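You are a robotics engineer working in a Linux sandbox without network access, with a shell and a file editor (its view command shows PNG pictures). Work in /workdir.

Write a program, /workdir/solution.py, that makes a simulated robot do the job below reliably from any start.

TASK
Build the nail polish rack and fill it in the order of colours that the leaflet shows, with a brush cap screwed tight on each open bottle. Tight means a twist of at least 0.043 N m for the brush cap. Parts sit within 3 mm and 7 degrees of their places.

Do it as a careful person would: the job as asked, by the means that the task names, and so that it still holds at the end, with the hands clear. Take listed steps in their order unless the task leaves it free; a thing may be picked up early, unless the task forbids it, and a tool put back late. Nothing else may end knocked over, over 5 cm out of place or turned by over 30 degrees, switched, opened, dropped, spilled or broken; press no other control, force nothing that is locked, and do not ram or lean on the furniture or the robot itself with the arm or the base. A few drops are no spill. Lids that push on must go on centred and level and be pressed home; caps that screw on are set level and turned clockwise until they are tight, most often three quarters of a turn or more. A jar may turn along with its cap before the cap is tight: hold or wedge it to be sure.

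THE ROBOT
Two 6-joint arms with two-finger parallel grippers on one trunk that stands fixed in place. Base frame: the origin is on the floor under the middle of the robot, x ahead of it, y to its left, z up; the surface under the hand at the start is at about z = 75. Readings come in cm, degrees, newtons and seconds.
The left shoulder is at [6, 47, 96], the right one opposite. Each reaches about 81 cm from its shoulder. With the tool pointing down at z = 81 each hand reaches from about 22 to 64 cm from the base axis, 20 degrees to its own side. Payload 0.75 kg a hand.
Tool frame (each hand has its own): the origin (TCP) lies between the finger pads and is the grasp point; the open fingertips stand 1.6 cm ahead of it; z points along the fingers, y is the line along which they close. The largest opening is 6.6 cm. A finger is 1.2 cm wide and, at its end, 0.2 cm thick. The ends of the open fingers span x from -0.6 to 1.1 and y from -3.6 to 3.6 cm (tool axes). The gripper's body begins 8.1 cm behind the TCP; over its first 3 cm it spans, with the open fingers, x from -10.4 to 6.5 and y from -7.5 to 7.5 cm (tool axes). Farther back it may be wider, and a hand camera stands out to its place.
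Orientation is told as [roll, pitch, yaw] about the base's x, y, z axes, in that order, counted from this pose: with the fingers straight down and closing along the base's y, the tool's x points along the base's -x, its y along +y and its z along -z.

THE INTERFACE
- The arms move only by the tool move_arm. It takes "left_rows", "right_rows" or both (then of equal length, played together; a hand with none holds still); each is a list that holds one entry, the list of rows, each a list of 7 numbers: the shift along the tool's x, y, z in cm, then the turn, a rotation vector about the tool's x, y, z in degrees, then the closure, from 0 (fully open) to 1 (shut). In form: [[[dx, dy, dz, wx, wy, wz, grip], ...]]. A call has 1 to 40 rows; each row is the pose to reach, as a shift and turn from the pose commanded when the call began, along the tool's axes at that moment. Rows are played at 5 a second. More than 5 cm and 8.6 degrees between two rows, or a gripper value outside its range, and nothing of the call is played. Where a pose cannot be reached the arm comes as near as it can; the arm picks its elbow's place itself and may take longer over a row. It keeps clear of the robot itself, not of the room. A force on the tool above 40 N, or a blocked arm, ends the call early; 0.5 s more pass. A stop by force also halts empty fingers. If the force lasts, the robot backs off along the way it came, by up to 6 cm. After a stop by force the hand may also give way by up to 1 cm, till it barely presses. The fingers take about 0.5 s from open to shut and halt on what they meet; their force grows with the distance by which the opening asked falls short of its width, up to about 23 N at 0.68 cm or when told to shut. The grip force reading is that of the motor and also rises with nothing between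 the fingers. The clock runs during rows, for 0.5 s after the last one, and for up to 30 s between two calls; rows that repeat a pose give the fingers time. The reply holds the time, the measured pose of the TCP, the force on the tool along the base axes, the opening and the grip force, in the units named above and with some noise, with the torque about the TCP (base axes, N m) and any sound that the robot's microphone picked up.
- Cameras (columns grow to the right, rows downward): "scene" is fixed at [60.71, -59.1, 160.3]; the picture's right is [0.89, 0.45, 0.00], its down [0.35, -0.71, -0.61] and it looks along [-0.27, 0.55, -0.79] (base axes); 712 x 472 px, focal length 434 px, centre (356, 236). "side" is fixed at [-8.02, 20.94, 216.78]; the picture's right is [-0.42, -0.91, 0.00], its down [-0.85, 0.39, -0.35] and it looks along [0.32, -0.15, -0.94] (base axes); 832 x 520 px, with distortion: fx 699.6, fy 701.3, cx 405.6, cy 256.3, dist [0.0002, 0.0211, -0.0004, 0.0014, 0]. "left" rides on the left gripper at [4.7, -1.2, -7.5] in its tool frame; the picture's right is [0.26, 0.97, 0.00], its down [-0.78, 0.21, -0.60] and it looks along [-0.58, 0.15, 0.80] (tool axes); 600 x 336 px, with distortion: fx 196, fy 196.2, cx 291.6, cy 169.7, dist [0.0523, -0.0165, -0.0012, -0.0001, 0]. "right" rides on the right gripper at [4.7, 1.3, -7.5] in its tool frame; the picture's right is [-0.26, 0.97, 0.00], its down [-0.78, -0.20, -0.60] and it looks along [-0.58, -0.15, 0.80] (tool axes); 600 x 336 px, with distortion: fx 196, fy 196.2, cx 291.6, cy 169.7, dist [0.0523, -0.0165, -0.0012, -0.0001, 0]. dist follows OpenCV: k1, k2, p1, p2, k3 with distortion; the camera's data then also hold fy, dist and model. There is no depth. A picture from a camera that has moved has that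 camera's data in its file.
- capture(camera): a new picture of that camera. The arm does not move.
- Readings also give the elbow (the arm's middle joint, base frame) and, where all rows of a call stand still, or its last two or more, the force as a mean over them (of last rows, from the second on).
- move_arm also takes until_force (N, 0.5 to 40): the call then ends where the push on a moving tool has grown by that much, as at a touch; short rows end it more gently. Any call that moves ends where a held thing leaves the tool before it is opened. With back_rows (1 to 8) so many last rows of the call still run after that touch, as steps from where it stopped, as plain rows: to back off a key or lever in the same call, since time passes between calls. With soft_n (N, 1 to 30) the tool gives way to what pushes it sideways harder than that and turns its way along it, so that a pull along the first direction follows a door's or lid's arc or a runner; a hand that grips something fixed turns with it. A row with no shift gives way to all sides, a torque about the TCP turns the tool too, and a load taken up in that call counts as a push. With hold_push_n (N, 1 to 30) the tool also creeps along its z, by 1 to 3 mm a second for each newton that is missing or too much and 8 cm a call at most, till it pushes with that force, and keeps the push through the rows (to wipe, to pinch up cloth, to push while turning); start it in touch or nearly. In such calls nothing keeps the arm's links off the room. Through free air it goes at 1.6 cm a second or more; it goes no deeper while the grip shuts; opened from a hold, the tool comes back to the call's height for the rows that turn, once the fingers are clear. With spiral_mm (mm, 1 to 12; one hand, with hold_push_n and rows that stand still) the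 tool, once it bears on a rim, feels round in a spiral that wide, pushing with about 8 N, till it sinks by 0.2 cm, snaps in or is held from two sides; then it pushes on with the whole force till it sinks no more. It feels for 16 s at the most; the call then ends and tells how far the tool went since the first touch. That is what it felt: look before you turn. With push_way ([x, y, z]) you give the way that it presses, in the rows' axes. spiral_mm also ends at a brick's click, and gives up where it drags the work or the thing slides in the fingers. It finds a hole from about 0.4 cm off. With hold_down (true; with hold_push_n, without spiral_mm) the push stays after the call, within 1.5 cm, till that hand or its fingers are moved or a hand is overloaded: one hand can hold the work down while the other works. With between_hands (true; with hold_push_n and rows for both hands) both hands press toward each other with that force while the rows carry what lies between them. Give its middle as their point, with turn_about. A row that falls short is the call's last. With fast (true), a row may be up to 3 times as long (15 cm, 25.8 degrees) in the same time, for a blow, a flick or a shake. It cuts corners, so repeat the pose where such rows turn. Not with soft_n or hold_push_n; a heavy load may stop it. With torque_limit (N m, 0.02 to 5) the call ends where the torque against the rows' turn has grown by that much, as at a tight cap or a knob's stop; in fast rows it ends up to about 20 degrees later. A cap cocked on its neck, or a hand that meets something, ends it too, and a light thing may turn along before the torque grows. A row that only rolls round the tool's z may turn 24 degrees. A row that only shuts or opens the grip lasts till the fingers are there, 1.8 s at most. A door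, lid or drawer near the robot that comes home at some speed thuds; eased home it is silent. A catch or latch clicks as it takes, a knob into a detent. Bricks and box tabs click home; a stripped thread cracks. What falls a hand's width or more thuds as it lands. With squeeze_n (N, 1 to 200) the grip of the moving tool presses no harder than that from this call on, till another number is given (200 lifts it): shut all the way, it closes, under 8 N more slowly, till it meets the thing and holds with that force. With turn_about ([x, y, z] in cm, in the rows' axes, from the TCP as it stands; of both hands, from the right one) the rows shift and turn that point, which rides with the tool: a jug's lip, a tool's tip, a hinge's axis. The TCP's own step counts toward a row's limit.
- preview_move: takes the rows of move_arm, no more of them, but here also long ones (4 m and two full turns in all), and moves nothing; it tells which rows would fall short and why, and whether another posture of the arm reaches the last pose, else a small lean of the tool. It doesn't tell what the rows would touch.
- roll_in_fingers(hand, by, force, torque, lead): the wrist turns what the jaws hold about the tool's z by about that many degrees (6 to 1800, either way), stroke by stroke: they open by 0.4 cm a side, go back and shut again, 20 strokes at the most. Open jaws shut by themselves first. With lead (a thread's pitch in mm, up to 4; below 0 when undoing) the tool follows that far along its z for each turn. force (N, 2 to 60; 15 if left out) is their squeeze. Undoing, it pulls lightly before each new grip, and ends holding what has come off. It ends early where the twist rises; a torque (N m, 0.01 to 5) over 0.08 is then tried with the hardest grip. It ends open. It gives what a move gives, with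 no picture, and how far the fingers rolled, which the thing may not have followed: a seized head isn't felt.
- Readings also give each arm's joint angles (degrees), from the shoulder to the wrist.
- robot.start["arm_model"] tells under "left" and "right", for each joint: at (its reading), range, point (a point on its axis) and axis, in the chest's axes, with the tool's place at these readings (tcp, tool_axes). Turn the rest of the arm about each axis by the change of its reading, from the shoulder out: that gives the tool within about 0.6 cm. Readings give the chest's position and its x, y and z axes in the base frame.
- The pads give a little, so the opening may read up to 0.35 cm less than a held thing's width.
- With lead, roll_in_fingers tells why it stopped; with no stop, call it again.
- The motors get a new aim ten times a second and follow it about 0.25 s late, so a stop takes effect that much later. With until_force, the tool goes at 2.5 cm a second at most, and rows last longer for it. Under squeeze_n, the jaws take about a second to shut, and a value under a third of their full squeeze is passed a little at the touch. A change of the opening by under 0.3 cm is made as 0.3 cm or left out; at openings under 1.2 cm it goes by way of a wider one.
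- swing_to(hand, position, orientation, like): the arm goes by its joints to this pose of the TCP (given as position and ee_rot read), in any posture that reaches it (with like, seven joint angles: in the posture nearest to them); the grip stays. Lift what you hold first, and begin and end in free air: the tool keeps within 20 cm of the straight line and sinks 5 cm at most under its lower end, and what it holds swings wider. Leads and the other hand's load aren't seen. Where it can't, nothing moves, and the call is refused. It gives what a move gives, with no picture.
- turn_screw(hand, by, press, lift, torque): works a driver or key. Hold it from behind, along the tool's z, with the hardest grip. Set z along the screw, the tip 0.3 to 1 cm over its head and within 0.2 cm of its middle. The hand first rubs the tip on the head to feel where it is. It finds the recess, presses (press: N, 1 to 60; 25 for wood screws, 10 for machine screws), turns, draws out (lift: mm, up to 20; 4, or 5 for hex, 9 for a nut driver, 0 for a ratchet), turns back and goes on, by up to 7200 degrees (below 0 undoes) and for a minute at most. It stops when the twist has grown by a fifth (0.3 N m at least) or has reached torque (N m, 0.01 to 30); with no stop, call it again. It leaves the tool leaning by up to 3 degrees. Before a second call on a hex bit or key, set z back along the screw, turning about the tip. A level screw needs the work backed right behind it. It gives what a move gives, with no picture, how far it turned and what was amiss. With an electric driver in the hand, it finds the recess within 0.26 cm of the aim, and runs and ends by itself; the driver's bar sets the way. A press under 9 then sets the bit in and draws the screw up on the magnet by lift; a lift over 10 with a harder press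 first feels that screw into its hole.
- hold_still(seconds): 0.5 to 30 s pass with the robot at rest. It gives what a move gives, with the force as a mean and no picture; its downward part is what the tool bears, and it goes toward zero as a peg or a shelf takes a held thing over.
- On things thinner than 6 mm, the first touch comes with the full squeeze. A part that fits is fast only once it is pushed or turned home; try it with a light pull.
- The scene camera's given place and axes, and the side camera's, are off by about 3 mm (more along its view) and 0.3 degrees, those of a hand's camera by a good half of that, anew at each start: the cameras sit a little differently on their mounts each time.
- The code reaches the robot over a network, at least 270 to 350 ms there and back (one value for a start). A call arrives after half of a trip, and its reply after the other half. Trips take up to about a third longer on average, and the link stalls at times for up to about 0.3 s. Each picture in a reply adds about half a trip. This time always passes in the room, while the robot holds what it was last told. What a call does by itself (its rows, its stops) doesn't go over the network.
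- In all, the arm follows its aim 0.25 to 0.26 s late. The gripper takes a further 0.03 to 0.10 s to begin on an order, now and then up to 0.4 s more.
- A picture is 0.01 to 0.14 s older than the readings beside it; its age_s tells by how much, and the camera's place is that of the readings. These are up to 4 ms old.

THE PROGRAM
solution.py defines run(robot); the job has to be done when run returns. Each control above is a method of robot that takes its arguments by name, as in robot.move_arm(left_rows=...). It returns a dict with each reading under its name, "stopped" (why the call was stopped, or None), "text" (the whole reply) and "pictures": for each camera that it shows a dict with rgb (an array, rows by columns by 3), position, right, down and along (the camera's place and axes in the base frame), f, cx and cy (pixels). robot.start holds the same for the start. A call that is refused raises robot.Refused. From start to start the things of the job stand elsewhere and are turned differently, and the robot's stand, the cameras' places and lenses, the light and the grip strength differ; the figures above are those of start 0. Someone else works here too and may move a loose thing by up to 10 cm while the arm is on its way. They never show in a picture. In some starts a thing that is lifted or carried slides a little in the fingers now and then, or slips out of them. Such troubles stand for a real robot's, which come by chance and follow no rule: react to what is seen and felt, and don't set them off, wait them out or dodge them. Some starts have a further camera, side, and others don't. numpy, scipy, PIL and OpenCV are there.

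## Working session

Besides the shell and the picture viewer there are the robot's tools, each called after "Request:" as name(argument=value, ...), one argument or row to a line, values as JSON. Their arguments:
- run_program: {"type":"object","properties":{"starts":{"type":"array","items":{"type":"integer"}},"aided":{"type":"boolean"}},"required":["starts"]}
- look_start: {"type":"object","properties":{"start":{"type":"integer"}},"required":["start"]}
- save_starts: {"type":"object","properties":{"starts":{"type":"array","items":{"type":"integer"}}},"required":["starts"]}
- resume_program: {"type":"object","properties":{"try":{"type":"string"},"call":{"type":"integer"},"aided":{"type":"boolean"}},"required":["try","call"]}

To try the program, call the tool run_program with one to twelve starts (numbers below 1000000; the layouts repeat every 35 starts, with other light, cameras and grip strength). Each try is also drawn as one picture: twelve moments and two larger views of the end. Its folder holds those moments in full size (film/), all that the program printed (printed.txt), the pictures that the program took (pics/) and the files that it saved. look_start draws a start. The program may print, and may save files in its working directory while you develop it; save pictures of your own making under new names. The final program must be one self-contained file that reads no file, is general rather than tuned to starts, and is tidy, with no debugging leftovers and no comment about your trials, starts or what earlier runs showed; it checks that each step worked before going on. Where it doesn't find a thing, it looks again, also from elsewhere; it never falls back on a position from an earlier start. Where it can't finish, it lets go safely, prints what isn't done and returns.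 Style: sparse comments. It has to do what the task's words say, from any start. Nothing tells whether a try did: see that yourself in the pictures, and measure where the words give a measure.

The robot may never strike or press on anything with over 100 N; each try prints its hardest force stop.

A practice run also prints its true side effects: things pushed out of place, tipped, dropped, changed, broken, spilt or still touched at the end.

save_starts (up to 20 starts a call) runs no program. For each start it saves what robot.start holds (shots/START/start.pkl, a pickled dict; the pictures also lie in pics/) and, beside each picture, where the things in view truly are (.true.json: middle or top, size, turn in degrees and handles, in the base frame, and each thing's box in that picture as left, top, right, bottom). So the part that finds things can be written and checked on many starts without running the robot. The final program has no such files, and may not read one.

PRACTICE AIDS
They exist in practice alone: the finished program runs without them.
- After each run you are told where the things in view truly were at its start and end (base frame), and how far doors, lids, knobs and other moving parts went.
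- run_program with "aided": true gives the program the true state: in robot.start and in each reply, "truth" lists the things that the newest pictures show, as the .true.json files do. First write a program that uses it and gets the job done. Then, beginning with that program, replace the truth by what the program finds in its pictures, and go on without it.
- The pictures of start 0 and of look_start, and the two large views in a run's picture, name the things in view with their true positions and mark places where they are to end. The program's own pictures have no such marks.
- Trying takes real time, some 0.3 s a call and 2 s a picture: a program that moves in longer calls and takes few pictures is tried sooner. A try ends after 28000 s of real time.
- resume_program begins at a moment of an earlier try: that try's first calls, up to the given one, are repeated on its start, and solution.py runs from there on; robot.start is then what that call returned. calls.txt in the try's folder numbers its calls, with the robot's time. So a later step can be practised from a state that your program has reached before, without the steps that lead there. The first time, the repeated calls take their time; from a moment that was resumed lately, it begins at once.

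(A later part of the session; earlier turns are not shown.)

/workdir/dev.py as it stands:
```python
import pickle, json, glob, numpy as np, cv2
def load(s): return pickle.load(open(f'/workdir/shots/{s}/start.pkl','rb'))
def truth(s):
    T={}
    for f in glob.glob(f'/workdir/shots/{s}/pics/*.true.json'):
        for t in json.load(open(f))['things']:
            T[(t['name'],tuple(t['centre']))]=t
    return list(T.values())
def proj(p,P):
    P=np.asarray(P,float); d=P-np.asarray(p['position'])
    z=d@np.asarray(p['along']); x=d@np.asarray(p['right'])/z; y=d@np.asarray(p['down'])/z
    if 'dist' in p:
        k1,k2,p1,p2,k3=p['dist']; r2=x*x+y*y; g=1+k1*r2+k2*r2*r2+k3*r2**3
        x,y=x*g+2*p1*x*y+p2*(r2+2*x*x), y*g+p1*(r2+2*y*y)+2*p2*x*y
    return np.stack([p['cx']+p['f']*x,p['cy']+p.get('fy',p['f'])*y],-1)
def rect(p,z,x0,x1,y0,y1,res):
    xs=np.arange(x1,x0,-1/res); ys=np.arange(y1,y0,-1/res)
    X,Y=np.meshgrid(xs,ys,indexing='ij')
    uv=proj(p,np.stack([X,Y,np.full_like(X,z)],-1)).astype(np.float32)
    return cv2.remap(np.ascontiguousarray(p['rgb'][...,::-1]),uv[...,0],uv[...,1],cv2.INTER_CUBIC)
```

```bash
cd /workdir; cat parts/m_screw.py; cat src/dev.py; cat src/harness.py
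```

```text
# ---------------------------------------------------------------- screwing a cap on

PITCH, CAP_WIDTH, GRIP_HEIGHT, HOVER = 0.33, 1.65, CAP_SEAT + 1.55, 3.6
ROLL_LIMIT, LEAST_TURN, SCREW_SQUEEZE, TIGHT = 146, 450, 15, 0.07
LOWERING = np.array([0, 1, 1, 0, 0, 0])


class Twister:
    """A hand that stands straight over a bottle and rolls about the bottle's axis."""

    def __init__(self, world, bottle):
        self.world, self.bottle = world, bottle
        self.arm = world.nearest_first(bottle.at)[0]
        self.caps = [cap for cap in world.all('cap') if cap.holder is bottle]

    def joints(self, roll, height=0.0):
        """Joint angles with the wrist on the bottle's axis, at a roll, and the fingertips round the cap."""
        at = apply(self.bottle.T, (0, 0, NECK_TOP))
        at[2] = self.bottle.place.T[2, 3] + GRIP_HEIGHT + height
        tips, yaw = pose(ry(-PAD_X / (HAND + TIP) / RAD)) @ shift(-PAD_X, 0, -TIP), 0
        for _ in range(3):
            q = self.arm.solve(pose(rz(yaw) @ FINGERS_DOWN, at) @ tips)
            if q is None:
                raise Failed(f'the hand does not reach over the {self.bottle}')
            yaw += wrap(q[5] - roll)
        return q

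    def tool(self, roll, height=0.0):
        return self.arm.pose_of(self.joints(roll, height))

    def opening(self, roll):
        solids = self.world.obstacles(without=[self.bottle, *self.caps])
        return next((width for width in (4.2, 3.4) if clearance(solids, self.tool(roll), width) > 0.1), 2.8)

    def grip(self, roll):
        """True if the cap is between the fingers."""
        arm = self.arm
        arm.sweep([self.joints(roll, HOVER)])
        if abs(arm.width - self.opening(roll)) > 0.3:
            arm.open_to(self.opening(roll))
        self.world.track(self.bottle, self.world.look(arm), 0.1)
        arm.line(self.tool(roll, 1.4), 0.5)
        if arm.miss(self.tool(roll, 1.4))[2] > 0.8:
            return False
        arm.trim(self.tool(roll, 1.4), 0.1, weights=(1, 1, 0.15))
        arm.line(self.tool(roll), 0.35)
        log('twister', arm.miss(self.tool(roll)), arm.width, state(arm))  #dbg
        return arm.shut_on(CAP_WIDTH, SCREW_SQUEEZE)

    def roll(self, to, **options):
        """Roll while bearing down, so that the bottle stays in its pocket. True if the twist stopped it."""
        arm, start = self.arm, self.arm.q[5]
        height = arm.miss(self.tool(start))[2]
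        rolls = np.linspace(start, to, int(abs(to - start) / 7.5) + 2)[1:]
        path = [self.joints(roll, height - PITCH * (roll - start) / 360) for roll in rolls]
        reply = arm.follow(path, False, arm.bearing(arm.T[:3, 3], 2), LOWERING, **options)
        self.bottle.turned = max(self.bottle.turned + arm.q[5] - start, 0)
        log('rolled', start, arm.q[5], self.bottle.turned, height, arm.miss(self.tool(arm.q[5])), state(arm))  #dbg
        return bool(reply['stopped'])

    def stroke(self, start, to, **options):
        """Grip, roll, let go and rise. Gives how far the hand rolled before the twist stopped it."""
        arm = self.arm
        stopped = self.grip(start) and self.roll(to, **options)
        held = abs(arm.width - CAP_WIDTH) < 0.4
        arm.release(min(self.opening(arm.q[5]), 3.4))
        arm.line(self.tool(arm.q[5], HOVER), 0.7)
        log('risen', arm.miss(self.tool(arm.q[5], HOVER)), stopped)  #dbg
        if not held:
            raise Lost(self.bottle, 'has no cap where the fingers feel for it')
        return arm.q[5] - start if stopped else np.inf


def screw(world, bottle):
    """Turn the cap stroke by stroke, till a fresh grip cannot turn it with the full twist."""
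    hand, start = Twister(world, bottle), -ROLL_LIMIT
    world.park(hand.arm.other)
    world.go(hand.arm, hand.joints(start, HOVER))
    for _ in range(10):
        rolled = hand.stroke(start, ROLL_LIMIT, torque_limit=TIGHT)
        bottle.shape = BOTTLE[True]
        world.things = [thing for thing in world.things if thing not in hand.caps]
        checkpoint('stroke')  #dbg
        if rolled < np.inf and bottle.turned < LEAST_TURN:
            # A stop this early means a cocked cap.
            hand.stroke(ROLL_LIMIT, -ROLL_LIMIT)
        elif rolled < 25:
            return
        start = -ROLL_LIMIT if rolled == np.inf else max(hand.arm.q[5] - 60, -ROLL_LIMIT)
    raise Failed(f'the cap on the {bottle} does not tighten')
def state(a):
    r = a.robot.last; h = a.name
    return 'F %s w %.2f' % (np.round(r.get(h + '_mean force', r[h + '_ft_force']), 0), a.width)
NAMES = {'tier': 'pocket tier', 'side': 'stepped side', 'base': 'polish rack base', 'bottle': 'polish bottle', 'cap': 'brush cap'}
def true_of(W, t):
    T = W.robot.truth
    if not T: return ''
    B = [x for x in T if x['name'] == NAMES['base']]; L = [x for x in T if x['name'] == NAMES[t.kind]]
    if not B or not L: return 'unseen'
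    fix = flat(*B[0]['centre'], B[0]['yaw']) @ inv(W.all('base')[0].T)
    c = (0, 0, {'bottle': 3.55 if t.shape is BOTTLE[True] else 2.4, 'cap': .5}.get(t.kind, 0))
    goal = t.T if t.place is None else t.place.T if t.kind != 'bottle' else W.all('base')[0].T @ t.holder.place.local @ t.place.local
    c = apply(fix @ goal, c); u = min(L, key=lambda x: norm(x['centre'] - c))
    return 'TRUE %s tilt %.1f' % (u['centre'] - c, u['tilt']) if norm(u['centre'] - c) < 3 else 'unseen'
def snap(W, t, match, found):
    if found and (match.support > t.least_support + 0.12 or t.kind in ('tray', 'base')): return
    if not found and t.kind in ('tray', 'base', 'side', 'tier') and match.total < 60 and not isinstance(t.holder, Arm): return
    os.makedirs('snap', exist_ok=True); ims = []
    for s, e in zip(match.sights, match.error.reshape(-1, 6)):
        a, b = s.lay(np.zeros(6))[0], s.lay(e)[0]; lo, hi = b.min(0) - 25, b.max(0) + 25; c = (lo + hi) / 2; k = 320 / max(hi - lo)
        M = np.array([[k, 0, 160 - k * c[0]], [0, k, 160 - k * c[1]]])
        im = cv2.warpAffine(np.uint8(255 * (s.view.rgb[..., ::-1] / 255.) ** .7), M, (320, 320), flags=cv2.INTER_CUBIC)
        for P, col in ((a, (255, 80, 0)), (b, (0, 255, 0) if found else (0, 0, 255))):
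            for u in P @ M[:, :2].T + M[:, 2]: cv2.circle(im, (int(u[0] * 16), int(u[1] * 16)), 12, col, -1, cv2.LINE_AA, 4)
        cv2.putText(im, '%d %s n%d s%.2f x%.0f' % (W.robot.n, t, match.total, match.support, match.surprise), (3, 14), 0, .45, (0, 255, 255), 1); ims.append(im)
    cv2.imwrite('snap/%04d_%s_%d_%d.jpg' % (W.robot.n, t.kind, found, match.support * 100), np.hstack(ims[:3]))
def run(robot):
    global JOB, survey
    JOB = job = resumed(robot) or Job(Counted(robot))
    if job.order: survey = lambda w: job.order
    try:
        job.do(); job.lay_down(); print('DONE', job.undone()); log('DONE', job.undone(), job.world.robot.time)
    except Exception as e:
        log(traceback.format_exc()); print('FAIL', e); checkpoint('failed')
import pickle, os, io, time, traceback
np.set_printoptions(precision=2, suppress=True, linewidth=200)
LOGF = None
def log(*a):
    global LOGF
    if LOGF is None: LOGF = open('log.txt', 'w')
    print(*[('%.2f' % x if isinstance(x, float) else x) for x in a], file=LOGF, flush=True)
def registry():
    r = {k: v for k, v in globals().items() if isinstance(v, (type, Shape)) and getattr(v, '__module__', __name__) == Shape.__module__}
    for k, d in globals().items():
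        if isinstance(d, dict) and not k.startswith('_'):
            r.update({f'{k}[{j}]': v for j, v in d.items() if isinstance(v, Shape)})
    return r
class Counted:
    def __init__(s, robot, n=0): s.r = robot; s.n = n; s.start = robot.start; s.Refused = robot.Refused; s.truth = robot.start.get('truth'); s.time = 0; s.last = None
    def __getattr__(s, k):
        f = getattr(s.r, k)
        def call(**a):
            s.n += 1; r = f(**a); s.last = r if 'left_ft_force' in r else s.last; s.time = r.get('time', s.time)
            if r.get('truth'): s.truth = r['truth']
            if r.get('stopped'): log('   #%d stopped:' % s.n, r['stopped'])
            for l in r['text'].split('\n'):
                if l and not l.startswith(('time','left_','right_','left joints','right joints','chest','truth','stops so','stopped')) and k!='capture': log('   #%d' % s.n, l[:400])
            return r
        return call
def dump(obj, path):
    reg = {id(v): k for k, v in registry().items()}
    class P(pickle.Pickler):
        def persistent_id(s, o):
            if isinstance(o, (Counted,)): return 'robot'
            return reg.get(id(o))
    with open(path, 'wb') as f: P(f).dump(obj)
def undump(path, robot):
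    reg = dict(registry(), robot=robot)
    class U(pickle.Unpickler):
        def persistent_load(s, k): return reg[k]
    return U(open(path, 'rb')).load()
JOB = None
def checkpoint(name):
    R = JOB.world.robot
    for a in JOB.world.arms.values():
        if a.view: a.view.cache = {}
    for v in sum(getattr(JOB.world, 'views', None) or [], []): v.cache = {}
    dump(JOB, 'ck_%04d.pkl' % R.n); log('== ck', R.n, name, 't=%.0f' % R.time, 'cpu=%.0f' % time.process_time()); JOB.world.views = None
def resumed(robot):
    if robot.start.get('time', 1) == 0: return None
    d, n = open('/workdir/resume.txt').read().split()
    return undump('/workdir/runs/%s/ck_%04d.pkl' % (d, int(n)), Counted(robot, int(n)))
```

```bash
cd /workdir; cat parts/n_job.py
```

```text
# ---------------------------------------------------------------- the job

DOUBTFUL = 12


def straighten(cap):
    """A cap is round: roll its frame so that the grasps of a lying one lie level."""
    if cap.kind == 'cap' and abs(cap.T[2, 2]) < 0.8:
        cap.put(cap.T @ pose(rz(np.arctan2(-cap.T[2, 1], -cap.T[2, 0]) / RAD)), (0.15, 0.15, 0.1, 2, 2, 2))


def is_open(bottle):
    return bottle.shape is BOTTLE[False] or not bottle.tight


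class Job:
    def __init__(self, robot):
        self.world = World(robot)
        self.order, self.shunned, self.lost, self.trouble = {}, [], [], ''

    @property
    def base(self):
        return self.world.all('base')[0]

    def persist(self, step, *args, tries=6):
        """Do a step; after a mishap, free the hands, find what is lost and try again. Gives None if it cannot be done."""
        for _ in range(tries):
            try:
                self.recover()
                return step(*args)
            except Failed as trouble:
                if str(trouble) != self.trouble:
                    print(f'Trouble: {trouble}.')
                self.trouble = str(trouble)
                log('TROUBLE', str(trouble), self.world.robot.n)  #dbg
                if isinstance(trouble, Lost) and trouble.thing not in self.lost:
                    self.lost.append(trouble.thing)
                checkpoint('trouble')  #dbg
        return None

    def recover(self):
        for arm in self.world.arms.values():
            if arm.held:
                self.empty(arm)
            elif arm.grip == 1:
                arm.release(min(arm.width + 1, OPEN))
        while self.lost:
            find_again(self.world, self.lost[0])
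            self.lost.pop(0)

    def empty(self, arm):
        """Draw what a hand holds straight up, and set it down at a free spot."""
        world = self.world
        if joint_room(arm.solve(shift(0, 0, 4) @ arm.T)) > -3:
            arm.line(shift(0, 0, 4) @ arm.T, 0.5)
        for hanging in (False, True):
            places = [p for group in rest_places(world, arm.held, hanging=hanging) for p in group if p.holder not in self.lost]
            legs = [leg for leg in ends_for_held(world, arm, places) if leg.cost < np.inf]
            if legs:
                return Setter(world, min(legs, key=lambda leg: leg.cost + hanging * apply(leg.end.T, leg.end.goal.lead)[2])).run()
        raise Failed(f'there is no room to set the {arm.held} down')

    def carry(self, thing, leg):
        log('LEG', str(thing), leg.arm.name, leg.cost, leg.total, 'ROUGH' * leg.start.grasps.rough, leg.end.goal.final, 'w', leg.start.grasps.width[leg.k], 'tilts', angle(leg.start.tools[leg.k][:3, 2], -UP), angle(leg.end.tools[leg.k][:3, 2], -UP), np.array([leg.start.opening(leg.k), leg.end.opening(leg.k)]).ravel(), thing.middle, angle(thing.T[:3, 2], UP))  #dbg
        self.shunned.append((leg.arm, leg.start.tools[leg.k]))
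        if leg.start.grasps.rough:
            fetch(self.world, thing, leg)
        else:
            take(self.world, thing, leg)
            Setter(self.world, leg).run()
            self.shunned.clear()
        log('END', str(thing), leg.end.goal.offset(thing), gap(thing.T, leg.end.goal.T)[1], true_of(self.world, thing))  #dbg
        checkpoint('carried ' + str(thing))  #dbg

    def set_aside(self, things):
        """Move the first of these things that can be moved to a free spot."""
        for planner, thing in itertools.product((plan, plan_fetch), things):
            straighten(thing)
            leg = planner(self.world, thing, shunned=self.shunned)
            if leg.arm:
                return self.carry(thing, leg)
        raise Lost(things[-1], 'cannot be taken')

    def neighbours(self, thing, point):
        far = {t: np.linalg.norm(apply(t.T, t.shape.skin) - point, axis=1).min() for t in self.world.loose()}
        return sorted((t for t in far if far[t] < 13 and t is not thing), key=far.get)

    def make_way(self, thing, places):
        """Move what keeps the hand from a thing or from its place; or else the thing itself, into the open."""
        near = self.neighbours(thing, thing.middle) + self.neighbours(thing, places[0].T[:3, 3])
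        for ignoring in [[t] for t in near[:4]] + [near] * (len(near) > 1):
            if plan(self.world, thing, places, self.shunned, ignoring=ignoring).total < DOUBTFUL:
                return self.set_aside(ignoring)
        leg = plan_fetch(self.world, thing, self.shunned)
        if leg.arm:
            return self.carry(thing, leg)
        return self.set_aside(near + [thing])

    def fill(self, things, places):
        """The one of these things that sits at one of these places; if none does, one is put there."""
        for attempt in range(9):
            for thing, place in itertools.product(things, places):
                if thing.place and thing.place.holder is place.holder and norm((thing.place.T - place.T)[:3, 3]) < 1:
                    return thing
                if not thing.place and place.holds(thing):
                    thing.hand_over(place.holder)
                    thing.place = place
                    return thing
            loose = [t for t in things if t in self.world.loose()]
            if not loose:
                raise Lost(next(t for t in things if not t.place), 'is missing')
            for thing in loose:
                straighten(thing)
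            legs = {t: plan(self.world, t, places, self.shunned, True) for t in loose}
            if min(leg.total for leg in legs.values()) > EXTRA_LEG + 1.5:
                legs = {t: plan(self.world, t, places, self.shunned) for t in loose}
            thing = min(loose, key=lambda t: legs[t].total)
            if legs[thing].arm:
                self.carry(thing, legs[thing])
            else:
                self.make_way(loose[attempt % len(loose)], places)
        raise Failed(f'no way was found to put the {things[0]} in its place')

    def place_base(self):
        """Drag the base to where both hands can work on it."""
        world, stuck = self.world, []
        for _ in range(10):
            site = choose_site(world, self.base, self.order, stuck)
            if site is None:
                break
            way, arm, grasp, blocking = site
            world.kept_free = [(T, BASE.solids + (0, 0, 0, 2, 2, 0, 0)) for T in way]
            if not blocking:
                drag(world, self.base, arm, grasp, way[-1])
                checkpoint('dragged')  #dbg
            elif any(planner(world, thing).arm for planner in (plan, plan_fetch) for thing in blocking):
                self.set_aside(blocking)
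            else:
                stuck += blocking
        world.kept_free = []

    def set_sides(self):
        if not any(thing.holder is self.base for thing in self.world.things):
            self.place_base()
        slots = [side_places(self.base, x) for x in both(SLOT_X)]
        slots.sort(key=lambda places: -norm(places[0].T[:3, 3] - SHOULDER['left']))
        return [self.fill(self.world.all('side'), places) for places in slots]

    def set_tiers(self):
        """Front to back, as the fingers need the room behind each tier."""
        return {row: self.fill(self.world.all('tier'), tier_places(self.base, row)) for row in (-1, 0, 1)}

    def set_bottle(self, bottle):
        row, column = self.order[bottle.colour]
        return self.fill([bottle], bottle_places(self.set_tiers()[row], row, column))

    def close(self, bottle):
        world, bottle.tight = self.world, False
        self.set_bottle(bottle)
        try:
            if bottle.shape is BOTTLE[False]:
                if all(cap.place and cap.place.holder is not bottle for cap in world.all('cap')):
                    world.expect('cap', CAP, world.middle + HEAP)
                self.fill(world.all('cap'), cap_places(bottle))
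                bottle.turned = 0.0
            screw(world, bottle)
        except Failed:
            self.lost += [bottle] + [cap for cap in world.all('cap') if cap.holder is bottle]
            raise
        bottle.tight = True
        checkpoint('screwed')  #dbg

    def build(self):
        """The leaflet's steps: the sides, the tiers, the bottles from the back row to the front, the caps."""
        def rank(bottle):
            row, column = self.order[bottle.colour]
            pocket = apply(self.base.T, pocket_pose(row, column)[:3, 3])
            return -row, bottle.shape is BOTTLE[True], -norm(pocket - SHOULDER['right'])

        if not (self.persist(self.set_sides, tries=10) and self.persist(self.set_tiers, tries=10)):
            return
        bottles = sorted(self.world.all('bottle'), key=rank)
        for bottle in bottles * 2:
            if not bottle.place:
                self.persist(self.set_bottle, bottle)
        for bottle in sorted(bottles, key=lambda b: self.order[b.colour][0]):
            if bottle.place and is_open(bottle):
                self.persist(self.close, bottle)

    def inspect(self):
        """Look over the bottles in the rack once more."""
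        world, bottles, views = self.world, [b for b in self.world.all('bottle') if b.place], []
        arm = world.nearest_first(self.base.at)[0]
        world.open_up(arm)
        world.park(arm.other)
        for bottle in bottles[::3]:
            if world.turn_to(arm, bottle, views):
                views += world.look(arm)
        for bottle in bottles:
            bottle.doubt((0.05, 0.05, 0.1, 1, 1, 1))
            if confirm(world, bottle, views, (0.3, 0.3, 0.6, 8, 8, 8)) is False or not bottle.place.holds(bottle):
                self.lost.append(bottle)
        log('inspected', [str(t) for t in self.lost])  #dbg
        self.recover()

    def undone(self):
        if not self.order:
            return ['nothing has been built']
        things = self.world.things
        return ([f'the {t} is not in its place' for t in things if t.kind in ('side', 'tier', 'bottle') and not t.place]
                + [f'the {t} has no tight cap' for t in things if is_open(t) and not t.missing])

    def withdraw(self):
        for arm in self.world.arms.values():
            self.world.park(arm)
        return True

    def lay_down(self):
        """The last resort: lower what is still held till it touches, and let go."""
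        for arm in self.world.arms.values():
            if arm.held:
                hull = apply(arm.held.T, arm.held.shape.skin)
                arm.line(shift(0, 0, (ground(self.world, hull) - hull[:, 2]).max()) @ arm.T, 0.4, until_force=8)
                let_go(arm, None, min(arm.width + 1.5, OPEN))
        self.withdraw()

    def do(self):
        self.order = survey(self.world)
        checkpoint('surveyed')  #dbg
        for _ in range(3):
            self.build()
            self.persist(self.inspect, tries=2)
            if not self.undone():
                break
        self.persist(self.withdraw)


def run(robot):
    job = Job(robot)
    try:
        job.do()
    except Failed as trouble:
        print(f'Stopped: {trouble}.')
    finally:
        with contextlib.suppress(Failed):
            job.lay_down()
    print(f'Not done: {"; ".join(job.undone())}.' if job.undone() else 'The rack is built and filled, and all caps are tight.')
```

```bash
cd /workdir; cat parts/f_arm.py; cat parts/j_handle.py
```

```text
# ---------------------------------------------------------------- arms

# Spreads of an arm's errors: its mount, its joints' zeros, their give under weight, and the tool on the wrist.
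ARM_SPREAD = [0.5, 0.5, 0.5, 0.5, 0.5, 0.5, 1.5, 1.8, 1.8, 1.8, 1.8, 1.0,
              0, 0.12, 0.15, 0.5, 0.5, 0, 0.3, 0.3, 0.3, 1.8, 1.8, 1.8]
WANDER = np.array([0.05, 0.05, 0.05, 0.15, 0.15, 0.15])
NOT_WORTH_TURNING = np.array([0.04, 0.05, 0.07, 0.14, 0.1, 0.25])
GIVE = np.array([1.33, 0.216, 0.252, 5.5, 1.55, 5.5])  # degrees for each N m


class Play:
    """The band in which friction lets each joint rest off its command. Its width is learnt on the way."""

    SCATTER = np.array([0.1, 0.12, 0.15, 0.16, 0.15, 0.22])

    def __init__(self):
        self.scale = np.ones(6)
        self.P = np.tile(np.diag([1.0, 0.2 ** 2]), (6, 1, 1))

    def band(self, q):
        load = weight_torques(q)
        half = np.array([0.15, 0.05, 0.1, 0.1, 0.17, 0.15]) + np.array([0, 0.17, 0.07, 0, 0, 0]) * np.abs(load)
        return np.array([0, 0.17, 0.1, 2.0, 0.8, 0]) * load, half * self.scale

    def command(self, q, sense):
        middle, half = self.band(q)
        return q - middle + sense * half

    def loosen(self, way):
        self.P[:, 0, 0] += min(way, 60) * 0.05 ** 2
        self.P[:, 1, 1] = np.minimum(self.P[:, 1, 1] + way * 0.006 ** 2, 0.2 ** 2)

    def learn(self, q, command, sense):
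        """The command, corrected by where the joints that were driven have come to rest."""
        H = np.c_[np.ones(6), -sense * self.band(q)[1] / self.scale] * np.abs(sense)[:, None]
        PH = np.einsum('jab,jb->ja', self.P, H)
        gain = PH / (dots(H, PH) + self.SCATTER ** 2)[:, None]
        step = gain * (self.command(q, sense) - command)[:, None]
        self.P -= gain[:, :, None] * PH[:, None]
        self.scale = np.clip(self.scale + step[:, 1], 0.5, 1.8)
        return command + step[:, 0]


class Stance:
    """One reading of an arm."""

    def __init__(self, arm, T, joints):
        T = shift(-SHOULDER[arm.name]) @ T
        exact = inverse(T)
        self.q = exact if exact is not None and np.abs(exact - joints).max() < 1.5 else joints
        self.rest = inv(forward(self.q)) @ T
        self.load = weight_torques(self.q)


class Arm:
    def __init__(self, robot, known, name):
        self.robot, self.known, self.name = robot, known, name
        self.part = known.block(ARM_SPREAD)
        self.wander_part = known.block(WANDER)
        self.eye_part = known.block([0.17, 0.17, 0.2, 0.2, 0.2, 0.2])
        self.stance = self.held = self.view = self.other = self.white = None
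        self.read(robot.start)
        self.eye = inv(self.reading) @ View(robot.start['pictures'][name]).given
        self.play, self.command, self.sense = Play(), self.q.copy(), np.zeros(6)
        self.grip = self.held_width = 0.0

    def read(self, reply):
        def value(key):
            return reply[f'{self.name}_{key}']
        side = -1 if self.name == 'left' else 1
        self.joints = np.array(value('joint angles'))[[0, 1, 3, 4, 5, 6]] * (side, 1, 1, side, 1, side)
        self.width = value('grip_width')
        roll, pitch, yaw = value('ee_rot')
        self.observe(pose(rz(yaw) @ ry(pitch) @ rx(roll) @ FINGERS_DOWN, value('position')))
        return reply

    def observe(self, reading):
        if self.stance:
            far, turned = gap(self.reading, reading)
            self.known.fade(self.wander_part, np.exp(-far / 25 - turned / 60 - 0.002), WANDER)
        self.reading, self.stance = reading, Stance(self, reading, self.joints)

    @property
    def q(self):
        return self.stance.q

    @property
    def T(self):
        return self.pose_at(self.stance)

    @property
    def mount(self):
        return shift(SHOULDER[self.name]) @ twist(self.known.x[self.part][:6])

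    def true_joints(self, q, load):
        errors = self.known.x[self.part]
        return q + errors[6:12] + errors[12:18] * load

    def tool(self, now=True):
        return twist(self.known.x[self.part][18:] + self.known.x[self.wander_part] * now)

    def pose_at(self, stance):
        return self.mount @ forward(self.true_joints(stance.q, stance.load)) @ stance.rest @ self.tool(stance is self.stance)

    def pose_of(self, q):
        return self.mount @ forward(self.true_joints(q, weight_torques(q))) @ self.tool()

    def jacobian(self, stance=None):
        stance = stance or self.stance
        T, mount = self.pose_at(stance), self.mount
        _, axes, points = links(self.true_joints(stance.q, stance.load))
        axes = axes @ mount[:3, :3].T
        joints = np.hstack([cross(apply(mount, points), axes) * RAD, axes]).T
        J = self.known.own(self.wander_part, T) * (stance is self.stance)
        J[:, self.part] = np.hstack([adjoint(mount), joints, joints * stance.load, adjoint(T)])
        return J

    def solve(self, T, exact=True):
        """Joint readings at which the tool truly stands at T, or None."""
        true = inverse(inv(self.mount) @ T @ inv(self.tool()))
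        if true is None:
            return None
        q = true - self.known.x[self.part][6:12]
        if exact:
            q = q - self.known.x[self.part][12:18] * weight_torques(q)
        return q

    def look(self):
        self.view = View(self.robot.capture(camera=self.name)['pictures'][self.name], self)
        return self.view

    def send(self, commands, grips=None, **options):
        """Play joint commands as rows."""
        back, grips = inv(forward(self.command)), np.clip([self.grip] if grips is None else grips, 0, 1)
        reply = self.move([[*untwist(back @ forward(command)), grips[min(k, len(grips) - 1)]]
                           for k, command in enumerate(commands)], **options)
        self.command = np.array(commands[-1])
        if reply['stopped']:
            self.command = self.play.command(self.q, 0)
            self.play.P[:, 0, 0] = 1
            if self.held:
                self.move([[0] * 6 + [self.grip]] * 4)
        if self.held and self.width < self.held_width - min(0.35, 0.6 * self.held_width):
            thing, self.held = self.held, None
            thing.vanish()
            raise Lost(thing, 'has slipped out of the fingers')
        return reply

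    def move(self, rows, **options):
        rows = np.array(rows, float).tolist()
        try:
            reply = self.robot.move_arm(**{f'{self.name}_rows': [rows]}, **options)
        except self.robot.Refused as refusal:
            raise Failed(f'a move was refused: {refusal}') from refusal
        self.grip = rows[-1][6]
        self.other.read(reply)
        return self.read(reply)

    def commands_for(self, path, bias, driven):
        """Commands that make up for friction along a path of joint angles, in steps that a row allows.
        Joints with a sign in driven are driven that way all along."""
        commands, at, self.sense = [self.command], self.q, np.zeros(6)
        ahead = np.array([*path[2:], path[-1], path[-1]])[:len(path)]
        bias = np.broadcast_to(bias, (len(path), 6))
        for q, soon, extra in zip([at, *path], [ahead[0], *ahead], [bias[0], *bias]):
            turning = np.abs(soon - at) > NOT_WORTH_TURNING
            self.sense = np.where(driven, driven, np.where(turning, np.sign(soon - at), self.sense))
            at = np.where((q - at) * self.sense > 0, q, at)
            lead = 0.8 if len(commands) == 1 else 1
            last, command = commands[-1], self.play.command(at, lead * self.sense) + extra
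            far, turned = gap(forward(last), forward(command))
            count = int(max(far / 4.6, turned / 7.9, np.abs(command - last).max() / 14)) + 1
            commands += [last + (command - last) * (k + 1) / count for k in range(count)]
        return commands[1:]

    def follow(self, path, free=True, bias=0.0, driven=0, **options):
        start = self.reading
        commands = self.commands_for(path, bias, driven)
        for k in range(0, len(commands), 40):
            reply = self.send(commands[k:k + 40], **options)
            if reply['stopped']:
                return reply
        far, turned = gap(start, self.reading)
        self.play.loosen(far + turned / 3)
        if free:
            self.command = self.play.learn(self.q, self.command, self.sense)
        return reply

    def sweep(self, stops, speed=1.0):
        """Go through these joint angles, easing in and out."""
        stops = np.array([self.q, *stops])
        rows = [0.0]
        for a, b in zip(stops, stops[1:]):
            poses = [forward(a + (b - a) * s) for s in np.linspace(0, 1, 5)]
            rows.append(rows[-1] + 1e-3 + 4 * max(max(np.divide(gap(A, B), (4.2, 7.4))) for A, B in zip(poses, poses[1:])))
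        count = int(rows[-1] / speed) + 3
        pace = np.minimum(1, np.minimum(np.arange(1, count + 1) / 2.0, np.arange(count, 0, -1) ** 1.5 / 5.0))
        along = np.cumsum(pace) / pace.sum() * rows[-1]
        return self.follow(np.array([np.interp(along, rows, stops[:, j]) for j in range(6)]).T)

    def path_to(self, T, shares):
        start = self.T
        path = [self.solve(between(start, T, s)) for s in shares]
        if any(q is None for q in path):
            raise Failed('a pose is out of reach')
        return path

    def line(self, T, step=1.0, **options):
        """Go straight to T."""
        far, turned = gap(self.T, T)
        count = int(max(far / step, turned / (3 * step))) + 2
        return self.follow(self.path_to(T, 1 - (1 - np.arange(1, count + 1) / count) ** 1.6), **options)

    def levers(self, point):
        """How each joint moves a point, and its axis."""
        _, axes, points = links(self.q)
        return cross(axes, point - apply(self.mount, points)), axes

    def bearing(self, point, force):
        """How far the joints give when the tool bears down on a point."""
        return -GIVE * self.levers(point)[0][:, 2] * force / 100

    def press(self, T, point, force, sway=0.0, twirl=0.0):
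        """Go to T and bear down on a point, in such a way that the soft joints do not push it aside.
        Meanwhile these joints can sway the point (cm) and twirl the tool about the upright (degrees)."""
        bias, (moves, axes) = self.bearing(point, force), self.levers(point)
        if not sway:
            return self.line(T, 0.3, free=False, bias=bias)
        soft = GIVE > 1
        J = np.hstack([moves * RAD, axes * (0.03, 0.03, 0.1)]).T * soft
        time = np.arange(1, 17)
        size = np.sin(np.minimum(time / 15, 1) * np.pi) ** 0.5
        wanted = np.zeros((16, 6))
        wanted[:, 0], wanted[:, 1], wanted[:, 5] = sway * np.cos(time), sway * np.sin(time), 0.1 * twirl * np.sin(1.45 * time)
        bias = bias + size[:, None] * wanted @ J @ np.linalg.inv(J.T @ J + 0.05 ** 2 * np.eye(6))
        return self.follow(self.path_to(T, np.minimum(time / 13, 1)), False, bias)

    def miss(self, T, point=(0, 0, 0)):
        """How far a point of the tool is from where it would be with the tool at T (world axes)."""
        return apply(self.T, point) - apply(T, point)

    def trim(self, T, within=0.1, point=(0, 0, 0), tries=4, weights=(1, 1, 0.5)):
        for _ in range(tries):
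            if norm(self.miss(T, point) * weights) < within and gap(self.T, T)[1] < 0.7:
                break
            self.line(T, 0.3)

    def open_to(self, width):
        self.send([self.command] * 2, [1 - width / OPEN], squeeze_n=200)

    def shut_on(self, width, squeeze=200):
        """Close gently on something of this width. True if it is there."""
        self.send([self.command] * 5, [1 - (self.width + width) / 2 / OPEN, 1 - width / OPEN, 1], squeeze_n=squeeze)
        self.held_width = self.width
        return abs(self.width + 0.1 - width) < 0.3

    def release(self, opening):
        self.send([self.command] * 4, 1 - np.linspace(self.width, opening, 3) / OPEN, squeeze_n=200)


# ---------------------------------------------------------------- taking things and putting them down

PECKS = 0.15 * np.array([(0, 0), (0, 0), (1, 0), (-1, 0), (0, 1), (0, -1)])


def confirm(world, thing, views, spread):
    """Look for a thing where it should be, then around there. Answers as World.track does."""
    found = world.track(thing, views)
    if found is False:
        before = world.known.P.copy()
        thing.doubt(spread)
        found = bool(world.track(thing, views, 0.08))
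        if not found:
            world.known.P[:] = before
    return found


def check_on(world, thing, arms, spread=(0.6, 0.6, 0.2, 3, 3, 12)):
    """New pictures that have to show a thing, unless it is out of sight."""
    views = world.look(*arms, but=thing)
    if confirm(world, thing, views, spread) is False:
        raise Lost(thing)
    return views


def descend(world, arm, thing, grasp, width, opening):
    """Go down by sight till the thing is between the fingers. Gives the tool's miss in its own axes."""
    def tool(height):
        return backed(thing.T @ grasp, height)

    world.park(arm.other)
    arm.open_to(opening)
    world.go(arm, tool(5.5))
    was = thing.T
    for height, step in ((2.0, 0.8), (0, 0.5)):
        thing.doubt((0.05, 0.05, 0.02, 0.3, 0.3, 1))
        check_on(world, thing, [arm])
        if max(np.divide(gap(was @ grasp, thing.T @ grasp), (1.0, 12))) > 1:
            raise Lost(thing, 'has moved')
        if height and norm(arm.miss(tool(5.5))) > 0.5:
            arm.line(tool(5.0))
        if not height and opening - width < 1:
            arm.line(tool(1.2))
            arm.trim(tool(1.2), 0.07)
        arm.line(tool(height), step)
    arm.trim(tool(0), 0.14, tries=3)
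    log('at grasp', arm.miss(tool(0)), state(arm))  #dbg
    return untwist(inv(arm.T) @ thing.T @ grasp)


def pinch(world, arm, thing, grasp, width, opening):
    miss = descend(world, arm, thing, grasp, width, opening)
    if norm(miss[:3]) > 0.6 or not arm.shut_on(width):
        log('missed', miss, width, arm.width)  #dbg
        arm.release(opening)
        arm.line(backed(arm.T, 5))
        thing.doubt((0.2, 0.2, 0.03, 0.1, 0.1, 2))
        raise Lost(thing, 'is not between the fingers')
    return miss


def take(world, thing, leg):
    arm, grasps, k = leg.arm, leg.start.grasps, leg.k
    miss = pinch(world, arm, thing, grasps.T[k], grasps.width[k], leg.start.opening(k)[1])
    thing.put(twist(miss * (1, 0, 1, 0, 1, 0)) @ inv(grasps.T[k]), (0.12, 0.03, 0.12, 1.2, 2.5, 4 if grasps.round[k] else 1.2), arm)
    arm.held, thing.place, thing.mirages = thing, None, []
    arm.line(shift(0, 0, 1.6) @ arm.T, 0.5)
    arm.line(backed(arm.T, 2.5))
    check_hold(world, arm, world.look(arm))
    log('in hand', untwist(thing.local @ grasps.T[k]), thing.spread_from(arm, (0, 0, 0)), arm.width)  #dbg


def fetch(world, thing, leg):
    """Move a thing into the open with a light, rough grasp. How it comes to lie there has to be seen."""
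    arm, grasps, k = leg.arm, leg.start.grasps, leg.k
    opening = leg.start.opening(k)[1]
    descend(world, arm, thing, grasps.T[k], grasps.width[k], opening)
    arm.shut_on(grasps.width[k], 10)
    log('rough', grasps.width[k], arm.width)  #dbg
    thing.hand_over(arm)
    arm.held, arm.held_width = thing, 0.6 * (arm.width > 0.6)
    tool = leg.end.goal.T @ inv(thing.local)
    arm.line(backed(arm.T, 4), 0.5)
    world.go(arm, backed(tool, 3), 0.6)
    arm.line(shift(0, 0, 0.1) @ tool, 0.4)
    let_go(arm, None, min(max(opening, arm.width + 2), OPEN))
    if not seek(world, thing, 6):
        raise Lost(thing)


def check_hold(world, arm, views):
    """See how the hand holds its thing now."""
    arm.held.doubt((0.03, 0.005, 0.03, 0.1, 0.6, 0.1))
    return confirm(world, arm.held, views, (0.4, 0.02, 0.4, 1, 10, 1))


def let_go(arm, holder, opening):
    thing, arm.held = arm.held, None
    thing.hand_over(holder)
    arm.release(opening)
    arm.line(backed(arm.T, 5), 0.6)
    thing.doubt((0.1, 0.1, 0.1, 1.5, 1.5, 1))


class Setter:
    """A hand that sets its thing into a place by sight and by touch, watched by the other hand where it is tight."""

    def __init__(self, world, leg):
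        self.world, self.leg, self.place = world, leg, leg.end.goal
        self.arm, self.thing, self.eyes = leg.arm, leg.arm.held, [leg.arm]
        self.top, self.lead = max(self.place.mouths, default=0), self.place.lead

    def tool(self, height, aside=(0, 0)):
        return shift(aside[0], aside[1], height) @ self.place.T @ inv(self.thing.local)

    def offset(self):
        return self.place.offset(self.thing, self.lead)

    def call_other(self):
        called = self.world.turn_to(self.arm.other, self.thing, [eye.view for eye in self.eyes])
        self.eyes = [self.arm, self.arm.other] if called else [self.arm]
        return called

    def observe(self, tries=1):
        """Look at the thing and its place, from so many sides at the most. True if the thing showed."""
        world, holder = self.world, self.place.holder
        for attempt in range(tries if self.place.mouths else 1):
            if attempt and not self.call_other():
                break
            if self.thing.kind == 'side' and holder.kind == 'base':
                views = check_on(world, holder, self.eyes, (0.6, 0.6, 0, 0, 0, 4))
            else:
                views = world.look(*self.eyes)
            if holder and holder.kind == 'bottle':
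                world.track(holder, views)
            if check_hold(world, self.arm, views):
                return True
        return False

    def check_room(self):
        """A thing that has slid in the fingers calls for another pose of the hand."""
        if max(np.divide(gap(inv(self.thing.local), self.leg.end.grasps.T[self.leg.k]), (0.5, 8))) > 1:
            self.leg = ends_for_held(self.world, self.arm, [self.place])[0]
            log('slid', self.leg.cost)  #dbg
            if self.leg.cost == np.inf:
                raise Failed(f'the {self.thing} has slid in the fingers')

    def press(self, to, aside, force, sway=0.0):
        before = self.offset()[2]
        self.arm.press(self.tool(to, aside), apply(self.thing.T, self.lead), force, sway, sway * self.place.twirl)
        log('press', to, force, sway, self.offset(), state(self.arm))  #dbg
        return before - self.offset()[2]

    def is_past(self, mouth):
        return self.offset()[2] < mouth - min(0.4, mouth / 2)

    def peck(self, mouth, aside):
        self.arm.trim(self.tool(mouth + 0.3, aside), 0.08, apply(self.thing.local, self.lead), weights=(1, 1, 0.3))
        log('near', self.offset())  #dbg
        self.press(mouth - 0.5, aside, 0, self.place.sway)
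        return self.is_past(mouth)

    def enter(self, mouth, aside):
        """Lead the thing past one rim. True if it went in."""
        self.lead = self.place.lead + (self.top - mouth) * UP
        self.arm.line(self.tool(mouth + 0.3, aside), 0.4)
        if mouth < self.top:
            self.observe()
            log('brush', self.place.offset(self.thing), self.offset())  #dbg
            return norm(self.place.offset(self.thing)[:2]) < 0.6 and any(self.peck(mouth, aside + 0.8 * more) for more in PECKS)
        self.peck(mouth, aside)
        for force in (1.5, 2.5):
            if not self.is_past(mouth):
                self.press(self.offset()[2] - 0.2, aside, force, 0.2)
        return self.is_past(mouth)

    def sink(self):
        tight = bool(self.place.mouths)
        force = 1.0 * tight
        while self.offset()[2] > 0.05 and force < (6 if tight else 3):
            sway = 0.15 * (tight and force > 1 and self.offset()[2] > 0.2)
            if self.press(max(self.offset()[2] - 0.4, -0.15), self.offset(), force, sway) < 0.1:
                force += 2
        self.arm.line(self.arm.T, free=False)

    def is_in(self):
        if self.place.mouths:
            return self.place.rise(self.thing) < self.place.slack and self.place.holds(self.thing)
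        return self.offset()[2] < self.place.slack

    def run(self):
        world, arm, thing, place = self.world, self.arm, self.thing, self.place
        self.check_room()
        world.go(arm, self.tool(self.top + 3))
        self.observe()
        for attempt, aside in enumerate(PECKS[:4 if thing.kind == 'bottle' else None] @ place.T[:2, :2].T):
            self.check_room()
            arm.line(self.tool(self.top + 0.9), 0.5)
            if place.mouths and (len(self.eyes) == 1 and (thing.kind != 'bottle' or attempt) or attempt == 2):
                self.call_other()
            if not self.observe(3) and place.mouths:
                raise Failed(f'the {thing} cannot be made out in the fingers')
            log('hover', place.offset(thing), thing.spread_from(place.holder or arm, place.lead))  #dbg
            if all(self.enter(mouth, aside) for mouth in place.mouths):
                self.sink()
            thing.doubt((0.05, 0.01, 0.05, 0.5, 2, 0.5))
            self.observe(1 if thing.kind == 'cap' else 3)
            log('sunk', place.offset(thing), gap(thing.T, place.T)[1], place.rise(thing))  #dbg
            if self.is_in():
                return self.finish()
            arm.line(self.tool(self.top + 0.5, self.offset()), 0.3)
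        arm.line(self.tool(self.top + 3))
        raise Lost(place.holder, f'does not take the {thing}') if place.final else Failed(f'the {thing} does not come to rest')

    def finish(self):
        thing, place = self.thing, self.place
        let_go(self.arm, place.holder, self.leg.end.opening(self.leg.k)[1])
        thing.place = place if place.final else None
        found = confirm(self.world, thing, self.world.look(*self.eyes, but=thing), (0.6, 0.6, 0.3, 5, 5, 12))
        # A black cap may not show among the others; the fingers will feel for it.
        if found is False and not (thing.kind == 'cap' and place.final):
            raise Lost(thing)
        if place.final and not place.holds(thing):
            raise Lost(thing, 'does not sit right')
```

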